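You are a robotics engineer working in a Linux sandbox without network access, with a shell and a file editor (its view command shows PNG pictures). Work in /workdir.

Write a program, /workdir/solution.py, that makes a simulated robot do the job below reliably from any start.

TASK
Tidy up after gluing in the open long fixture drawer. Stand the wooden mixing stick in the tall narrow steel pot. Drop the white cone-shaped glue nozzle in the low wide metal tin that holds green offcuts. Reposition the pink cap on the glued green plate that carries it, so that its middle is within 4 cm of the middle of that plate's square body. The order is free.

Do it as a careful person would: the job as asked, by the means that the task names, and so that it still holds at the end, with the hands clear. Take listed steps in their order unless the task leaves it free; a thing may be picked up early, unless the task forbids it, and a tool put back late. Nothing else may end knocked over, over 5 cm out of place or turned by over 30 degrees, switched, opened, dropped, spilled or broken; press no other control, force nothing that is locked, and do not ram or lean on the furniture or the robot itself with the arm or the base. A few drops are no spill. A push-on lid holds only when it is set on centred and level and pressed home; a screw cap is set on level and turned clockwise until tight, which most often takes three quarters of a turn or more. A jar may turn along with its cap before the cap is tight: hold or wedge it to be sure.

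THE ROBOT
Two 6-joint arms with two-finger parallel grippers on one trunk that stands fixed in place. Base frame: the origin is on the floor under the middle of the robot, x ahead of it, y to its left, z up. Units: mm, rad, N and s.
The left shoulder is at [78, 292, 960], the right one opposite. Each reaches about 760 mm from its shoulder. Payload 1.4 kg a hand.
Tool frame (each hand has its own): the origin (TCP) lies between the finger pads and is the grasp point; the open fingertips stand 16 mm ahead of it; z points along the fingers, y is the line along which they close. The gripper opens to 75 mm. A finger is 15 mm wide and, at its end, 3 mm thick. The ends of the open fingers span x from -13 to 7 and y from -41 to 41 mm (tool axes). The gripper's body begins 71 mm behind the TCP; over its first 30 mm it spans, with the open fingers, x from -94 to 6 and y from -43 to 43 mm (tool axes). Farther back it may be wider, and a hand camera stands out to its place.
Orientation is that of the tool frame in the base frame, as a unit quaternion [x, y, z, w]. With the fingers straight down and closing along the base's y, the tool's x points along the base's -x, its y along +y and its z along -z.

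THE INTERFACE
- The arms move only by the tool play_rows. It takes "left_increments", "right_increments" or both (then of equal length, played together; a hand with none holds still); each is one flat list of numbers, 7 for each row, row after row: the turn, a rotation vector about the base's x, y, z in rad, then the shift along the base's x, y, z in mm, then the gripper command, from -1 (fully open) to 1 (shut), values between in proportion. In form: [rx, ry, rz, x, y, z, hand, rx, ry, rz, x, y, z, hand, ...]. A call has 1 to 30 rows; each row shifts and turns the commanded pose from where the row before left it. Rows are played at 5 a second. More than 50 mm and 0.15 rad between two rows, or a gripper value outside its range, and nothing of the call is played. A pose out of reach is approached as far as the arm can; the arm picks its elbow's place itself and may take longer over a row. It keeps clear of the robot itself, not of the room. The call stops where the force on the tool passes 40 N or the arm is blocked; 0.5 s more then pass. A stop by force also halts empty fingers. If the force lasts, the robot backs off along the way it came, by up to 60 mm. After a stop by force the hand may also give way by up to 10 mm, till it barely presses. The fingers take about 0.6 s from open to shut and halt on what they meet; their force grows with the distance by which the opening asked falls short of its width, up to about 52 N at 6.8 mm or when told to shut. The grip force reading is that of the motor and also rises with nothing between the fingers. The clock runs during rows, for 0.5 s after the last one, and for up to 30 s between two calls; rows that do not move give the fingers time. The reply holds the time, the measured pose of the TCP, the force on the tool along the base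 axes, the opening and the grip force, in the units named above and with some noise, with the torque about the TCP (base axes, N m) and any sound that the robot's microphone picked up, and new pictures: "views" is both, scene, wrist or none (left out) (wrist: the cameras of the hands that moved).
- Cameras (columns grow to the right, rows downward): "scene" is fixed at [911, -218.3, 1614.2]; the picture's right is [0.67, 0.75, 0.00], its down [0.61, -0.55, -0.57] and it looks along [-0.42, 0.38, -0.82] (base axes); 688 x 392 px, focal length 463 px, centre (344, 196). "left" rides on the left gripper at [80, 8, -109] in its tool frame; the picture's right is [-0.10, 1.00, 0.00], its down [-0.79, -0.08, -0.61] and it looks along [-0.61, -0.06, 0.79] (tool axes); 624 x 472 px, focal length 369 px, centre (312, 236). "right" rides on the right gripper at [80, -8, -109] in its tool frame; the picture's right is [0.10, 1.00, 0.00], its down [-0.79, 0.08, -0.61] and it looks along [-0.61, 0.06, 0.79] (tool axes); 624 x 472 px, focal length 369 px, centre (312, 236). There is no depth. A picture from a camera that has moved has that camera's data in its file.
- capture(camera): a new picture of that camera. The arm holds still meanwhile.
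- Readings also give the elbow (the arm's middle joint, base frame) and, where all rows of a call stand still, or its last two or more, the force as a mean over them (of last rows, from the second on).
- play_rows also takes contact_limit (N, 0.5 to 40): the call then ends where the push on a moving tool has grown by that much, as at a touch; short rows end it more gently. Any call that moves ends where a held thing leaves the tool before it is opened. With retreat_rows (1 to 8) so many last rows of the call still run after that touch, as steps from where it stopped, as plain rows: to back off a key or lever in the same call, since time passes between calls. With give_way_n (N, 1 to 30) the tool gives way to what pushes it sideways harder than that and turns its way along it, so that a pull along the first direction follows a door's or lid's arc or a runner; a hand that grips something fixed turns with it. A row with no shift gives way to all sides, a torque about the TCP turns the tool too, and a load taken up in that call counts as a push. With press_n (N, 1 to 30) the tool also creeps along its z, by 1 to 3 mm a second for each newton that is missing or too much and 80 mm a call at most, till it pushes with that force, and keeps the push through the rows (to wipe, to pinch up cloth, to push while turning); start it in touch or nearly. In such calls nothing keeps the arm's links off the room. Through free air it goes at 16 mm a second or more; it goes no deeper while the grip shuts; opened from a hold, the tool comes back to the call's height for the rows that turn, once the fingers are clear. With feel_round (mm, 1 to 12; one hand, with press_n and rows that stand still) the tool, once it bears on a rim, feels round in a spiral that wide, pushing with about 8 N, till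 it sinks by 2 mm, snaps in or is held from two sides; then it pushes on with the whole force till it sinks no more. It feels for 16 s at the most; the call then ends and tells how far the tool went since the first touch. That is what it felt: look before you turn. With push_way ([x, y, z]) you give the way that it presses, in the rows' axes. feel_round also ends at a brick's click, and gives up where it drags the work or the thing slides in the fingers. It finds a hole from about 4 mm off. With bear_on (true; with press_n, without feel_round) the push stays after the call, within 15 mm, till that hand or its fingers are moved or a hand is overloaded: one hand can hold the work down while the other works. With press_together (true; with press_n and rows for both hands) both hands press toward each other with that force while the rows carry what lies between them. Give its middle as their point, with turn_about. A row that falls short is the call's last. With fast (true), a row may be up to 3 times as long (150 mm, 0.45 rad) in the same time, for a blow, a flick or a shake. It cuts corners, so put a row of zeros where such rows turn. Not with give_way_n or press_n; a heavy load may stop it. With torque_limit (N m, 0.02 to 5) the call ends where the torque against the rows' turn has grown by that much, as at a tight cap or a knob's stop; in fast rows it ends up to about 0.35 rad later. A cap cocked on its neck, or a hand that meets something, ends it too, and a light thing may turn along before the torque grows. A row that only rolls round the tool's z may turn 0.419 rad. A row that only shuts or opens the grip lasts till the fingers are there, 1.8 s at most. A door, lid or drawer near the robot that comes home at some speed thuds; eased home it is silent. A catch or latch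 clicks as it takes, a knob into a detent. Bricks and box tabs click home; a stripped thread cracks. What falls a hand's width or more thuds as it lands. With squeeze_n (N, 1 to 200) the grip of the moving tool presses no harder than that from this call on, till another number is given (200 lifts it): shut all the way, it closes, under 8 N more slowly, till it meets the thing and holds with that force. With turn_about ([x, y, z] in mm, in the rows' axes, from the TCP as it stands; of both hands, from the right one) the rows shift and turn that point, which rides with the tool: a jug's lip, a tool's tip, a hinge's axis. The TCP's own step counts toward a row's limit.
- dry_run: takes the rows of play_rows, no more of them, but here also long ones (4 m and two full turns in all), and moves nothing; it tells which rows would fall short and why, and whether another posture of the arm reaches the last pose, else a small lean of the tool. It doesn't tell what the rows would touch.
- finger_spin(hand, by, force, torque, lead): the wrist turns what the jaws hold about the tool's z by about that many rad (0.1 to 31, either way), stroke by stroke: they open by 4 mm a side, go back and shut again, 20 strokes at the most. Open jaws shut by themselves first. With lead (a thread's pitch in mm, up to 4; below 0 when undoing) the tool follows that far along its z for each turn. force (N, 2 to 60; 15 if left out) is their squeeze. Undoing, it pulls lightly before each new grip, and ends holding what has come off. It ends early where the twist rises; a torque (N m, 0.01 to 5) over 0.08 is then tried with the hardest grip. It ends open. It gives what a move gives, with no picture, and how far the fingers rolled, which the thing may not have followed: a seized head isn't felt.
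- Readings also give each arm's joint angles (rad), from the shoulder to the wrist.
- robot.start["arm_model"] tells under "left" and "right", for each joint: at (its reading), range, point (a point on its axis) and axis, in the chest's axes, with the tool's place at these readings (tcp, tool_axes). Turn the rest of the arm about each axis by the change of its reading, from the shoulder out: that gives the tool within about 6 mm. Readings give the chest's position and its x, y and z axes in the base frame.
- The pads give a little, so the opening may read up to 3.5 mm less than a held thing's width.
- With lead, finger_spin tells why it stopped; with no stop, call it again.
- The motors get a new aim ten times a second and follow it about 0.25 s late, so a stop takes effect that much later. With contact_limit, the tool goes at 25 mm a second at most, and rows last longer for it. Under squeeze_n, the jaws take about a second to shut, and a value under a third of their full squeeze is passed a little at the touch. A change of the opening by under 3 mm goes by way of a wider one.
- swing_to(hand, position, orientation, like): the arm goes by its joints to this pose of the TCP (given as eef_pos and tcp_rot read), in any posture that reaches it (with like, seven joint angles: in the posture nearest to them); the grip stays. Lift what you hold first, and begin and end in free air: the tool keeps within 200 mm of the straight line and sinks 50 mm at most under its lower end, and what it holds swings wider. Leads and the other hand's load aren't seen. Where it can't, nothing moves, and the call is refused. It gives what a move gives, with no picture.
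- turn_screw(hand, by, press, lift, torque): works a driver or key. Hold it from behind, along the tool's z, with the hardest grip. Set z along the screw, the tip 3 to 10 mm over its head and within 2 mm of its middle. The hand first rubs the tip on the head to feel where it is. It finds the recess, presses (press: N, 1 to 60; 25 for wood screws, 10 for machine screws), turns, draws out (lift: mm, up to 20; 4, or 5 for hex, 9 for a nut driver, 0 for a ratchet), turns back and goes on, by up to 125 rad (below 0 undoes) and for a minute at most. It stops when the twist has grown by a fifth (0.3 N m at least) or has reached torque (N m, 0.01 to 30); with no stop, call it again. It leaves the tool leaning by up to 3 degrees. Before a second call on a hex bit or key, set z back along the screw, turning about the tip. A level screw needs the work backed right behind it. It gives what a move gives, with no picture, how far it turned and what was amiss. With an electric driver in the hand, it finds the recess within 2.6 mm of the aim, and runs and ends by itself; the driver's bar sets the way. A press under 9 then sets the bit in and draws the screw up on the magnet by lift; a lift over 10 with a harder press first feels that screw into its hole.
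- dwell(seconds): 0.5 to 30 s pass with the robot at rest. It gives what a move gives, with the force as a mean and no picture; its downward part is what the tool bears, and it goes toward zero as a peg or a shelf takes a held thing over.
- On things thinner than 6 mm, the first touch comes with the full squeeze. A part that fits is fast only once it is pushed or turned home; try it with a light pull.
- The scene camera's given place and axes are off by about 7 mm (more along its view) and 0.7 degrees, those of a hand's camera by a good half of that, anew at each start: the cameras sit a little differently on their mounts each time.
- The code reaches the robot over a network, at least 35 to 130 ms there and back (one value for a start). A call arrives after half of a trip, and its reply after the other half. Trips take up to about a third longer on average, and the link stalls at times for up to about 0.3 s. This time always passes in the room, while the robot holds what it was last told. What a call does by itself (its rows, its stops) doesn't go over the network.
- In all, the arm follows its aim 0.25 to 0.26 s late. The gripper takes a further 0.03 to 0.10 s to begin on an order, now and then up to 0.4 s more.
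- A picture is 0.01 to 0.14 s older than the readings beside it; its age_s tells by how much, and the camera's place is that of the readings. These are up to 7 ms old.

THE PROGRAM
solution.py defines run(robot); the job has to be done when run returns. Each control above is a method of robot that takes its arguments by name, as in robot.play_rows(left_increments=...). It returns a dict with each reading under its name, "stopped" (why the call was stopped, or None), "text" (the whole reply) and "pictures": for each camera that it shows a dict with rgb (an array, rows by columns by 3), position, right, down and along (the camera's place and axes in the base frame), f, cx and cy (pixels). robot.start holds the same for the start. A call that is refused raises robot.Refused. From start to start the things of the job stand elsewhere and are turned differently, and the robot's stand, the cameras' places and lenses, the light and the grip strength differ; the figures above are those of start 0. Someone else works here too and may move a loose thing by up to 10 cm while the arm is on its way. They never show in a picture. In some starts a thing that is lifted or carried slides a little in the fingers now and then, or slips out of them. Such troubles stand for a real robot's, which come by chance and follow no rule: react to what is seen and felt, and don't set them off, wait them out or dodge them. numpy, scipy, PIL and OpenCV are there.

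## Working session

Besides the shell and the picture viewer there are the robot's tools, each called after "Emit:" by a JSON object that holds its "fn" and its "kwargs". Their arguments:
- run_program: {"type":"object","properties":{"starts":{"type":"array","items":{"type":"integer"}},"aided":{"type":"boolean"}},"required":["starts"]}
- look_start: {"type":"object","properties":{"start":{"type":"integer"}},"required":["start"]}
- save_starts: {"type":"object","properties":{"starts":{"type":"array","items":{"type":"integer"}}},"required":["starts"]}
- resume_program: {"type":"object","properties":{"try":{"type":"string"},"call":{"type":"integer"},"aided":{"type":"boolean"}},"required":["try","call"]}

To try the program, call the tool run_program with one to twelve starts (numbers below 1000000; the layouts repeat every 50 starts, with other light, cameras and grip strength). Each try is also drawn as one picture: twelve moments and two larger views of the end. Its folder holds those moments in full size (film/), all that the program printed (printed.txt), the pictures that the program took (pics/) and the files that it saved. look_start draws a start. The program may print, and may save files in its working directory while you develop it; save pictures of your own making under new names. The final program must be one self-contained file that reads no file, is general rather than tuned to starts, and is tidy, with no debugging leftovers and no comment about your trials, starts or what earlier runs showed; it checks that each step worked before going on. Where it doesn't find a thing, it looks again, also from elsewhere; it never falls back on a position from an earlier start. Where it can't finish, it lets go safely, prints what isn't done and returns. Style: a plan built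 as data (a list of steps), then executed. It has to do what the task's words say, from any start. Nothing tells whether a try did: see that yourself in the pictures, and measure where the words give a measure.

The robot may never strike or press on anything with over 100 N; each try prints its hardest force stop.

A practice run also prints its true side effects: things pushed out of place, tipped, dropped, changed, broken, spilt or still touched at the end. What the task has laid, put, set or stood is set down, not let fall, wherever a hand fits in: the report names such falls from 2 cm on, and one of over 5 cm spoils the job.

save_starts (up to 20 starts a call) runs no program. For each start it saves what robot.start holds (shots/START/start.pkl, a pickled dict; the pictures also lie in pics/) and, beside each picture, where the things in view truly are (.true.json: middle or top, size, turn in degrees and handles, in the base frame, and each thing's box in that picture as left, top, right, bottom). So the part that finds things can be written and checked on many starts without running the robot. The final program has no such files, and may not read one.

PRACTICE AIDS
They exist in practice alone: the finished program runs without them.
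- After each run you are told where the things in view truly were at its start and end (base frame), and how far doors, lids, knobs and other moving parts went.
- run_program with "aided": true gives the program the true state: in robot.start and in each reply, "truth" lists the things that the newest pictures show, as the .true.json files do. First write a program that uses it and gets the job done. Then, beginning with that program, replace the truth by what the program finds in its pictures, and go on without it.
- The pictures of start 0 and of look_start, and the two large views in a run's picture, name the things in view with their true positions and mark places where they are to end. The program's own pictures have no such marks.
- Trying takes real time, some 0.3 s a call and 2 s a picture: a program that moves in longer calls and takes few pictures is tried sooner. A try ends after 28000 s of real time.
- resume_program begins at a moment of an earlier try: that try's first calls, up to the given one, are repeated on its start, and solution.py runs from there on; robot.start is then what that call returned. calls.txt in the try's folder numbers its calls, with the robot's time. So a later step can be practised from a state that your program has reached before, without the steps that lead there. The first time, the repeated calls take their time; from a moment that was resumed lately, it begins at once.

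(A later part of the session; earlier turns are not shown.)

View /workdir/dev/m0.png

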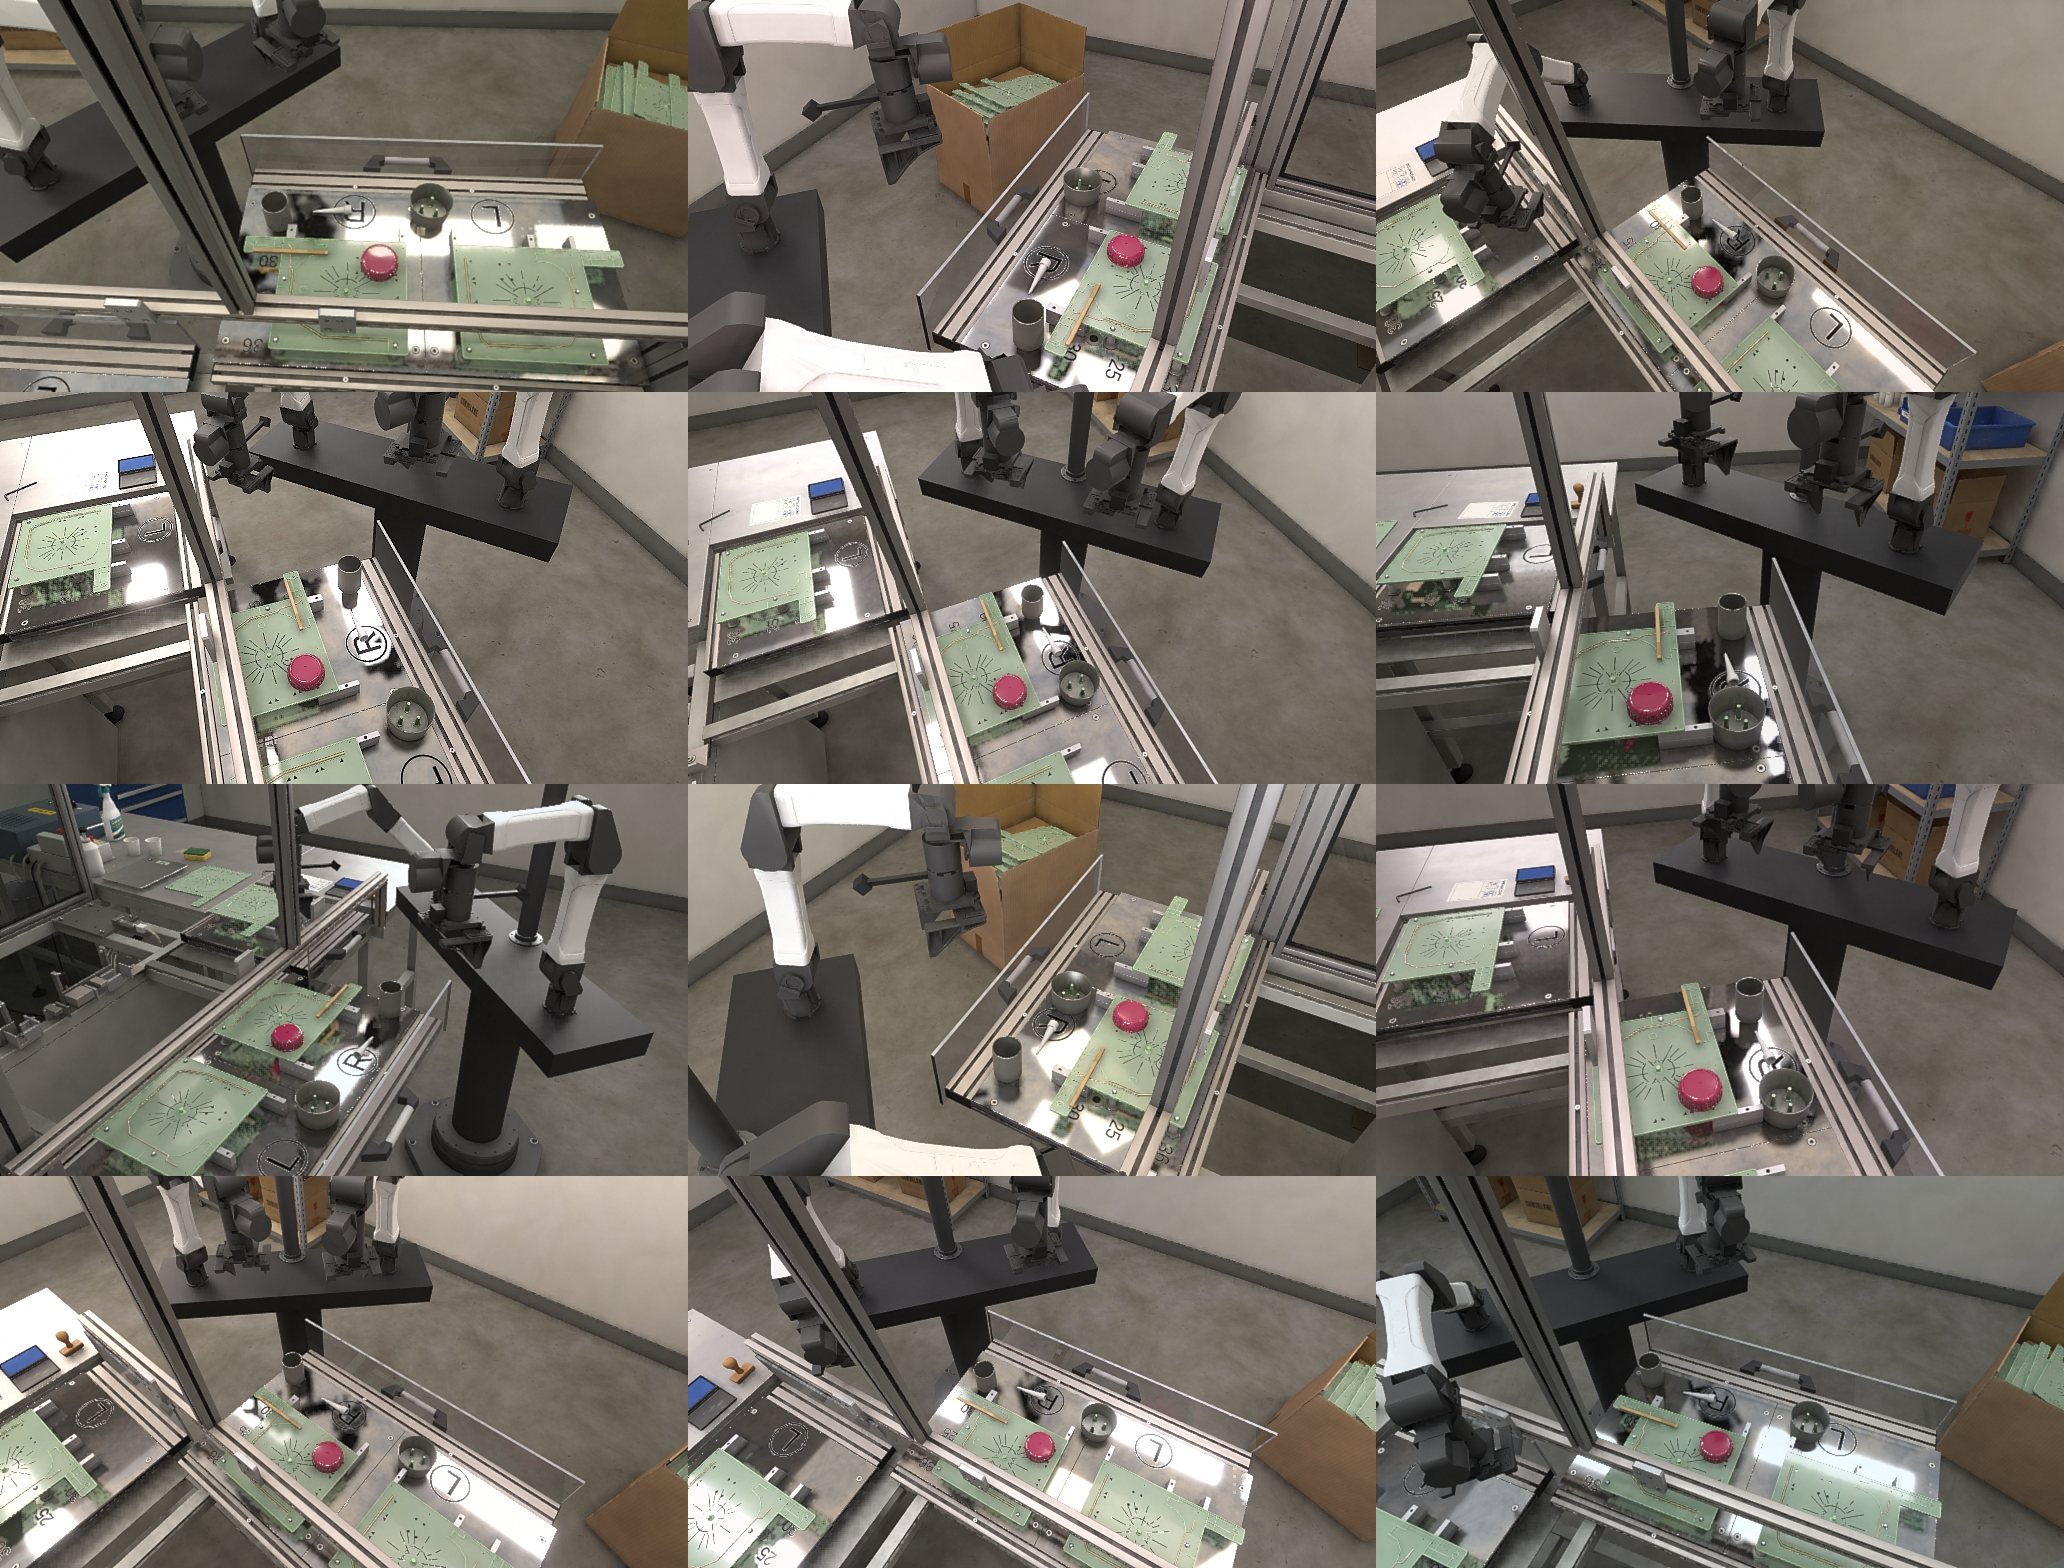

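View /workdir/dev/a.png

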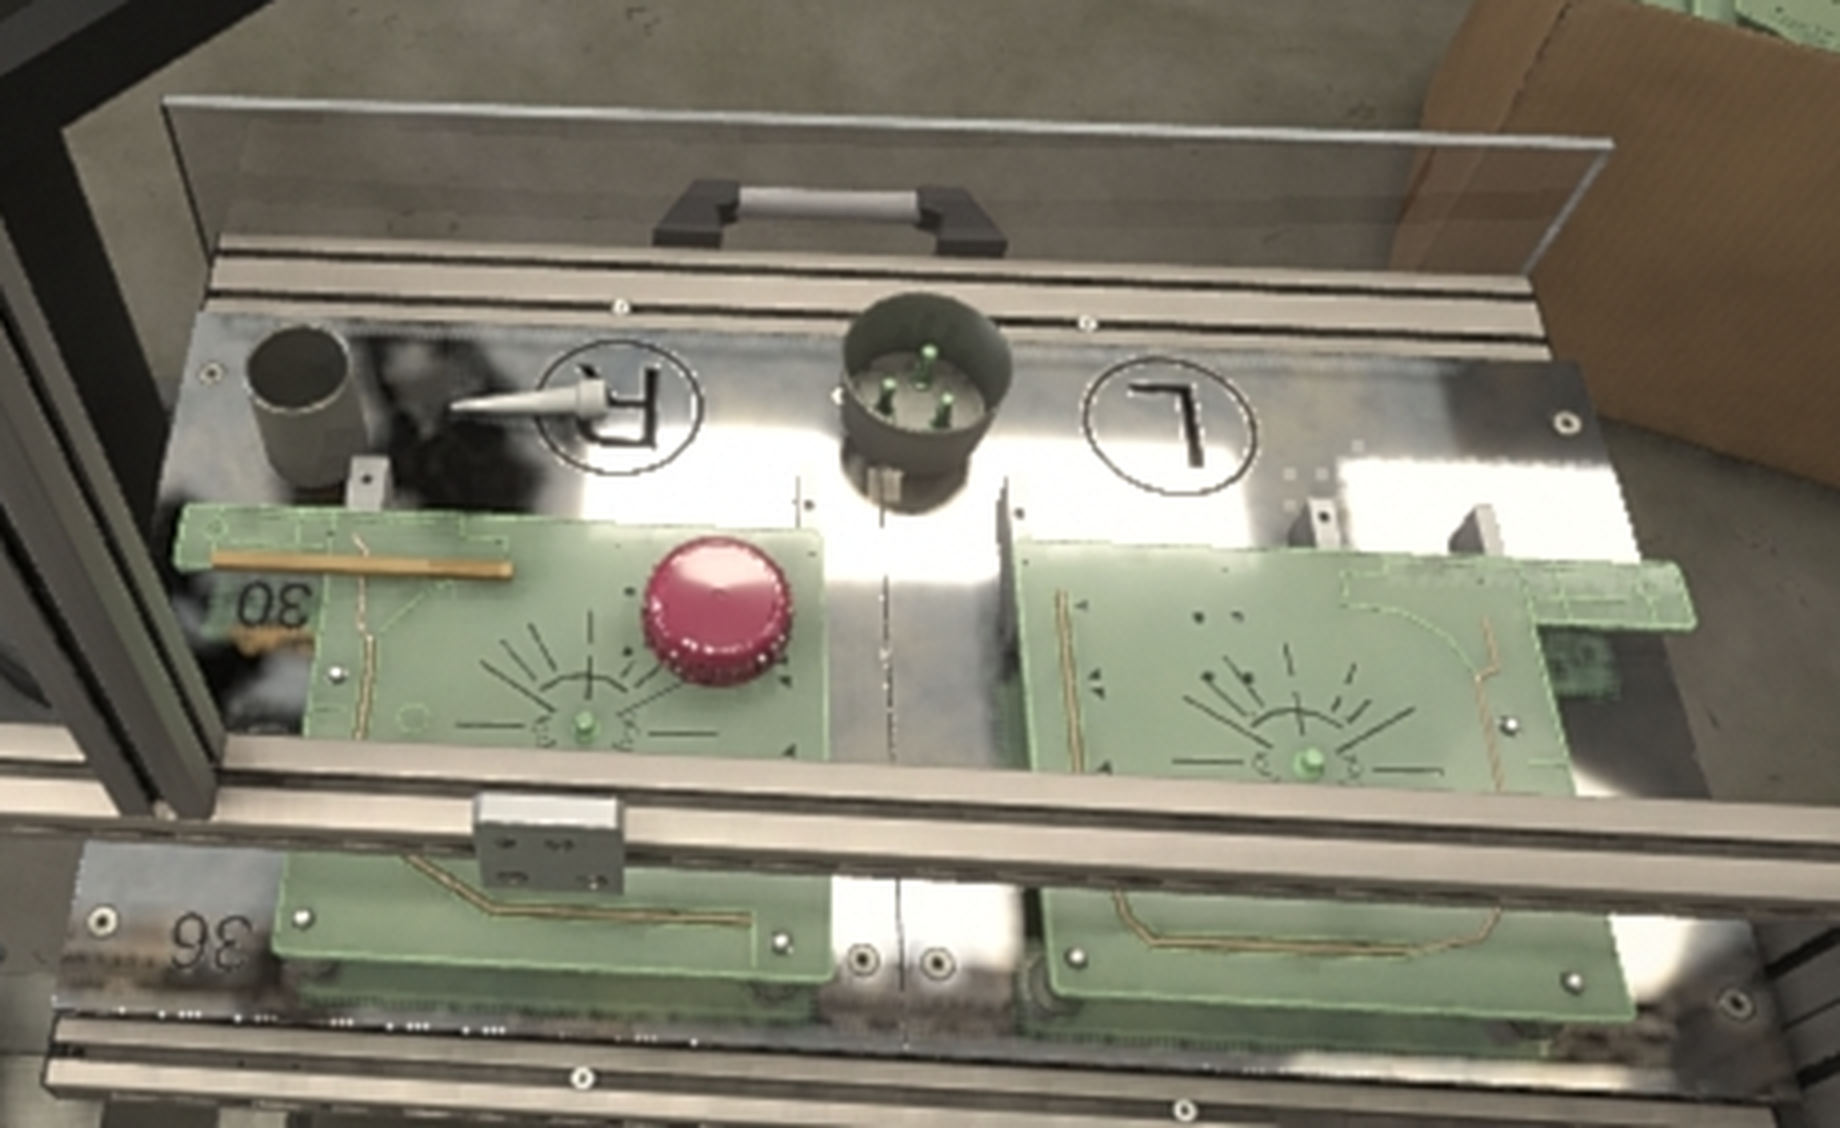

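```bash
cd /workdir; cat > dev/tab.py <<'E'
import json,pickle,glob,numpy as np
names=set()
for s in range(40):
    T={}
    for c in ['scene','left','right']:
        for t in json.load(open(f'shots/{s}/pics/000_{c}.true.json'))['things']:
            T.setdefault(t['name'],t)
    d=pickle.load(open(f'shots/{s}/start.pkl','rb'))
    names|=set(T)
    def f(n):
        t=T.get(n)
        return '-' if t is None else '%4d %4d %3d y%4d'%(*t['centre'],t['yaw'])
    print('%2d'%s,'| st',f('mixing stick'),'| pot',f('stick pot')[:14],'| noz',f('glue nozzle'),'| tin',f('scrap tin')[:14],'| cap',f('pink cap')[:14],'| pl',f('glued right-hand green plate'), '|L',np.round(d['left_eef_pos']),'R',np.round(d['right_eef_pos']))
    for n,t in T.items():
        if 'size' not in t and s<6: print(t)
print(names)
E
python3 dev/tab.py
```

```text
 0 | st  517  -15 808 y -45 | pot  418   25 797  | noz  480  125 767 y -45 | tin  623  279 785  | cap  653   97 815  | pl  619  -23 805 y -45 |L [ 274.  191. 1026.] R [ 260.  -78. 1026.]
 1 | st  588  -15 808 y -45 | pot  489    0 797  | noz  551  125 767 y -45 | tin  734  338 785  | cap  724   97 815  | pl  689  -23 805 y -45 |L [ 314.  235. 1025.] R [ 308. -300.  885.]
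{'name': 'short fixture drawer', 'centre': [591.0, -533.0, 750.0], 'handles': [[430.0, -365.0, 750.0]], 'moves': 'slides', 'axis': [-0.71, 0.71, 0.0], 'now': 0.0, 'shut_open': [0.0, 420.0]}
 2 | st  482   20 808 y -45 | pot  391   74 797  | noz  445  160 767 y -45 | tin  586  286 785  | cap  618  132 815  | pl  583   13 805 y -45 |L [ 288.  170. 1026.] R [ 497. -301.  887.]
{'name': 'short fixture drawer', 'centre': [485.0, -498.0, 750.0], 'handles': [[324.0, -330.0, 750.0]], 'moves': 'slides', 'axis': [-0.71, 0.71, 0.0], 'now': 0.0, 'shut_open': [0.0, 420.0], 'box': [0, 125, 207, 375]}
{'name': 'long fixture drawer', 'centre': [627.0, 244.0, 752.0], 'handles': [[451.0, 391.0, 750.0]], 'moves': 'slides', 'axis': [-0.71, 0.71, 0.0], 'now': 420.0, 'shut_open': [0.0, 420.0], 'box': [187, 136, 601, 392]}
 3 | st  552  -50 808 y -45 | pot  414   21 797  | noz  516   89 767 y -45 | tin  668  269 785  | cap  688   61 815  | pl  654  -58 805 y -45 |L [ 250.  110. 1026.] R [ 307. -300.  884.]
{'name': 'short fixture drawer', 'centre': [556.0, -568.0, 750.0], 'handles': [[395.0, -401.0, 750.0]], 'moves': 'slides', 'axis': [-0.71, 0.71, 0.0], 'now': 0.0, 'shut_open': [0.0, 420.0], 'box': [0, 63, 223, 253]}
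 4 | st  517  -15 808 y -45 | pot  412   48 797  | noz  480  125 767 y -45 | tin  568  224 785  | cap  653   97 815  | pl  619  -22 805 y -45 |L [ 270.  195. 1025.] R [ 259.  -89. 1026.]
 5 | st  552   20 808 y -45 | pot  422   98 797  | noz  516  160 767 y -45 | tin  613  247 785  | cap  688  132 815  | pl  654   13 805 y -45 |L [ 311.  244. 1026.] R [ 264.  -74. 1025.]
 6 | st  517   56 808 y -45 | pot  375   78 797  | noz  480  196 767 y -45 | tin  632  358 785  | cap  653  167 815  | pl  619   48 805 y -45 |L [ 288.  271. 1026.] R [ 499. -300.  891.]
 7 | st  552   20 808 y -45 | pot  420  107 797  | noz  516  160 767 y -45 | tin  603  252 785  | cap  688  132 815  | pl  654   13 805 y -45 |L [ 316.  236. 1027.] R [ 308. -300.  885.]
 8 | st  552  -50 808 y -45 | pot  449   22 797  | noz  516   90 767 y -45 | tin  616  181 785  | cap  688   61 815  | pl  654  -58 805 y -45 |L [ 247.  115. 1026.] R [ 253. -105. 1026.]
 9 | st  552  -50 808 y -45 | pot  404  -13 797  | noz  516   89 767 y -45 | tin  699  269 785  | cap  688   61 815  | pl  654  -58 805 y -45 |L [ 300.  148. 1026.] R [ 254. -102. 1026.]
10 | st  517  -15 808 y -45 | pot  416   16 797  | noz  480  125 767 y -45 | tin  624  260 785  | cap  653   97 815  | pl  619  -23 805 y -45 |L [ 272.  192. 1026.] R [ 306. -300.  885.]
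11 | st  482   20 808 y -45 | pot  343   71 797  | noz  445  160 767 y -45 | tin  634  362 785  | cap  618  132 815  | pl  583   13 805 y -45 |L [ 289.  270. 1026.] R [ 498. -296.  887.]
12 | st  552   20 808 y -45 | pot  431   53 797  | noz  516  160 767 y -45 | tin  691  350 785  | cap  688  132 815  | pl  654   13 805 y -45 |L [ 302.  249. 1025.] R [ 307. -298.  884.]
13 | st  482   20 808 y -45 | pot  349   34 797  | noz  445  160 767 y -45 | tin  559  269 785  | cap  618  132 815  | pl  583   13 805 y -45 |L [ 281.  179. 1027.] R [ 499. -296.  892.]
14 | st  517  -15 808 y -45 | pot  397   45 797  | noz  480  125 767 y -45 | tin  668  330 785  | cap  653   97 815  | pl  619  -23 805 y -45 |L [ 311.  244. 1026.] R [ 306. -300.  885.]
15 | st  517  -15 808 y -45 | pot  396   59 797  | noz  480  125 767 y -45 | tin  625  289 785  | cap  653   97 815  | pl  619  -23 805 y -45 |L [ 313.  241. 1026.] R [ 306. -298.  884.]
16 | st  517  -15 808 y -45 | pot  385   44 797  | noz  480  125 767 y -45 | tin  646  269 785  | cap  653   97 815  | pl  619  -23 805 y -45 |L [ 273.  194. 1026.] R [ 302. -300.  884.]
17 | st  517   56 808 y -45 | pot  373  100 797  | noz  480  196 767 y -45 | tin  584  313 785  | cap  653  167 815  | pl  619   48 805 y -45 |L [ 314.  238. 1026.] R [ 498. -301.  886.]
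18 | st  552  -50 808 y -45 | pot  380  -14 797  | noz  516   90 767 y -45 | tin  677  228 785  | cap  688   61 815  | pl  654  -58 805 y -45 |L [ 275.  184. 1026.] R [ 253. -104. 1026.]
19 | st  517  -15 808 y -45 | pot  373   55 797  | noz  480  125 767 y -45 | tin  573  248 785  | cap  653   97 815  | pl  619  -22 805 y -45 |L [ 271.  194. 1026.] R [ 258.  -92. 1027.]
20 | st  517  -15 808 y -45 | pot  378    2 797  | noz  480  125 767 y -45 | tin  576  212 785  | cap  653   97 815  | pl  619  -23 805 y -45 |L [ 270.  196. 1025.] R [ 306. -300.  884.]
21 | st  588  -15 808 y -45 | pot  470   14 797  | noz  551  125 767 y -45 | tin  771  333 785  | cap  724   97 815  | pl  689  -23 805 y -45 |L [ 278.  188. 1026.] R [ 262.  -73. 1026.]
22 | st  517   56 808 y -45 | pot  369   85 797  | noz  480  196 767 y -45 | tin  616  321 785  | cap  653  167 815  | pl  619   48 805 y -45 |L [ 307.  249. 1026.] R [ 498. -301.  887.]
23 | st  552  -50 808 y -45 | pot  386   -3 797  | noz  516   89 767 y -45 | tin  711  301 785  | cap  688   61 815  | pl  654  -58 805 y -45 |L [ 288.  169. 1027.] R [ 262.  -75. 1026.]
24 | st  552   20 808 y -45 | pot  408   77 797  | noz  516  160 767 y -45 | tin  660  284 785  | cap  688  132 815  | pl  654   13 805 y -45 |L [ 286.  176. 1026.] R [ 306. -298.  885.]
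25 | st  552  -50 808 y -45 | pot  446  -13 797  | noz  516   89 767 y -45 | tin  660  218 785  | cap  688   61 815  | pl  654  -58 805 y -45 |L [ 293.  162. 1026.] R [ 274. -445. 1024.]
26 | st  552   20 808 y -45 | pot  394   49 797  | noz  516  160 767 y -45 | tin  643  278 785  | cap  688  132 815  | pl  654   13 805 y -45 |L [ 273.  192. 1026.] R [ 306. -300.  884.]
27 | st  552  -50 808 y -45 | pot  433  -25 797  | noz  516   89 767 y -45 | tin  737  320 785  | cap  688   61 815  | pl  654  -58 805 y -45 |L [ 287.  173. 1026.] R [ 260.  -82. 1026.]
28 | st  482   20 808 y -45 | pot  371   48 797  | noz  445  160 767 y -45 | tin  595  308 785  | cap  618  132 815  | pl  583   13 805 y -45 |L [ 277.  187. 1026.] R [ 498. -298.  886.]
29 | st  552  -50 808 y -45 | pot  460  -25 797  | noz  516   89 767 y -45 | tin  649  238 785  | cap  688   61 815  | pl  654  -58 805 y -45 |L [ 283.  175. 1026.] R [ 254. -102. 1026.]
30 | st  552   20 808 y -45 | pot  420   65 797  | noz  516  160 767 y -45 | tin  607  274 785  | cap  688  132 815  | pl  654   13 805 y -45 |L [ 286.  176. 1026.] R [ 306. -300.  884.]
31 | st  482   20 808 y -45 | pot  355   62 797  | noz  445  160 767 y -45 | tin  525  257 785  | cap  618  132 815  | pl  583   13 805 y -45 |L [ 282.  177. 1026.] R [ 499. -297.  891.]
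32 | st  552  -50 808 y -45 | pot  440  -10 797  | noz  516   89 767 y -45 | tin  608  156 785  | cap  688   61 815  | pl  654  -58 805 y -45 |L [ 290.  167. 1026.] R [ 261.  -75. 1026.]
33 | st  517  -15 808 y -45 | pot  387   65 797  | noz  480  125 767 y -45 | tin  582  235 785  | cap  653   97 815  | pl  619  -23 805 y -45 |L [ 276.  190. 1026.] R [ 259.  -77. 1026.]
34 | st  552  -50 808 y -45 | pot  420   -3 797  | noz  516   89 767 y -45 | tin  607  161 785  | cap  688   61 815  | pl  654  -58 805 y -45 |L [ 258.  103. 1022.] R [ 254. -102. 1026.]
35 | st  517  -15 808 y -45 | pot  431   26 797  | noz  480  125 767 y -45 | tin  574  219 785  | cap  653   97 815  | pl  619  -23 805 y -45 |L [ 317.  237. 1026.] R [ 308. -300.  884.]
36 | st  552   20 808 y -45 | pot  438   91 797  | noz  516  160 767 y -45 | tin  711  349 785  | cap  688  132 815  | pl  654   13 805 y -45 |L [ 282.  176. 1027.] R [ 308. -300.  885.]
37 | st  482   20 808 y -45 | pot  353   46 797  | noz  445  160 767 y -45 | tin  645  349 785  | cap  618  132 815  | pl  583   13 805 y -45 |L [ 274.  191. 1026.] R [ 498. -299.  888.]
38 | st  552  -50 808 y -45 | pot  459    2 797  | noz  516   89 767 y -45 | tin  665  242 785  | cap  688   61 815  | pl  654  -58 805 y -45 |L [ 251.  109. 1026.] R [ 260.  -90. 1026.]
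39 | st  552   20 808 y -45 | pot  420   98 797  | noz  516  160 767 y -45 | tin  643  274 785  | cap  688  132 815  | pl  654   13 805 y -45 |L [ 290.  164. 1027.] R [ 306. -298.  884.]
{'sprue offcut', 'short fixture drawer', 'long fixture drawer', 'glued left-hand green plate', 'pink cap', 'mixing stick', 'stick pot', 'ink pad', 'glued right-hand green plate', 'scrap tin', 'rubber stamp', 'glue nozzle'}
```

```bash
cd /workdir; python3 -c "
from PIL import Image
W=Image.new('RGB',(624*3,472*4))
for i in range(6):
    for j,c in enumerate(['left','right']):
        W.paste(Image.open(f'shots/{i+1}/pics/000_{c}.png'),(624*(i%3),472*(i//3*2+j)))
W.save(f'dev/a.png')
"
```

```text
(no output)
```

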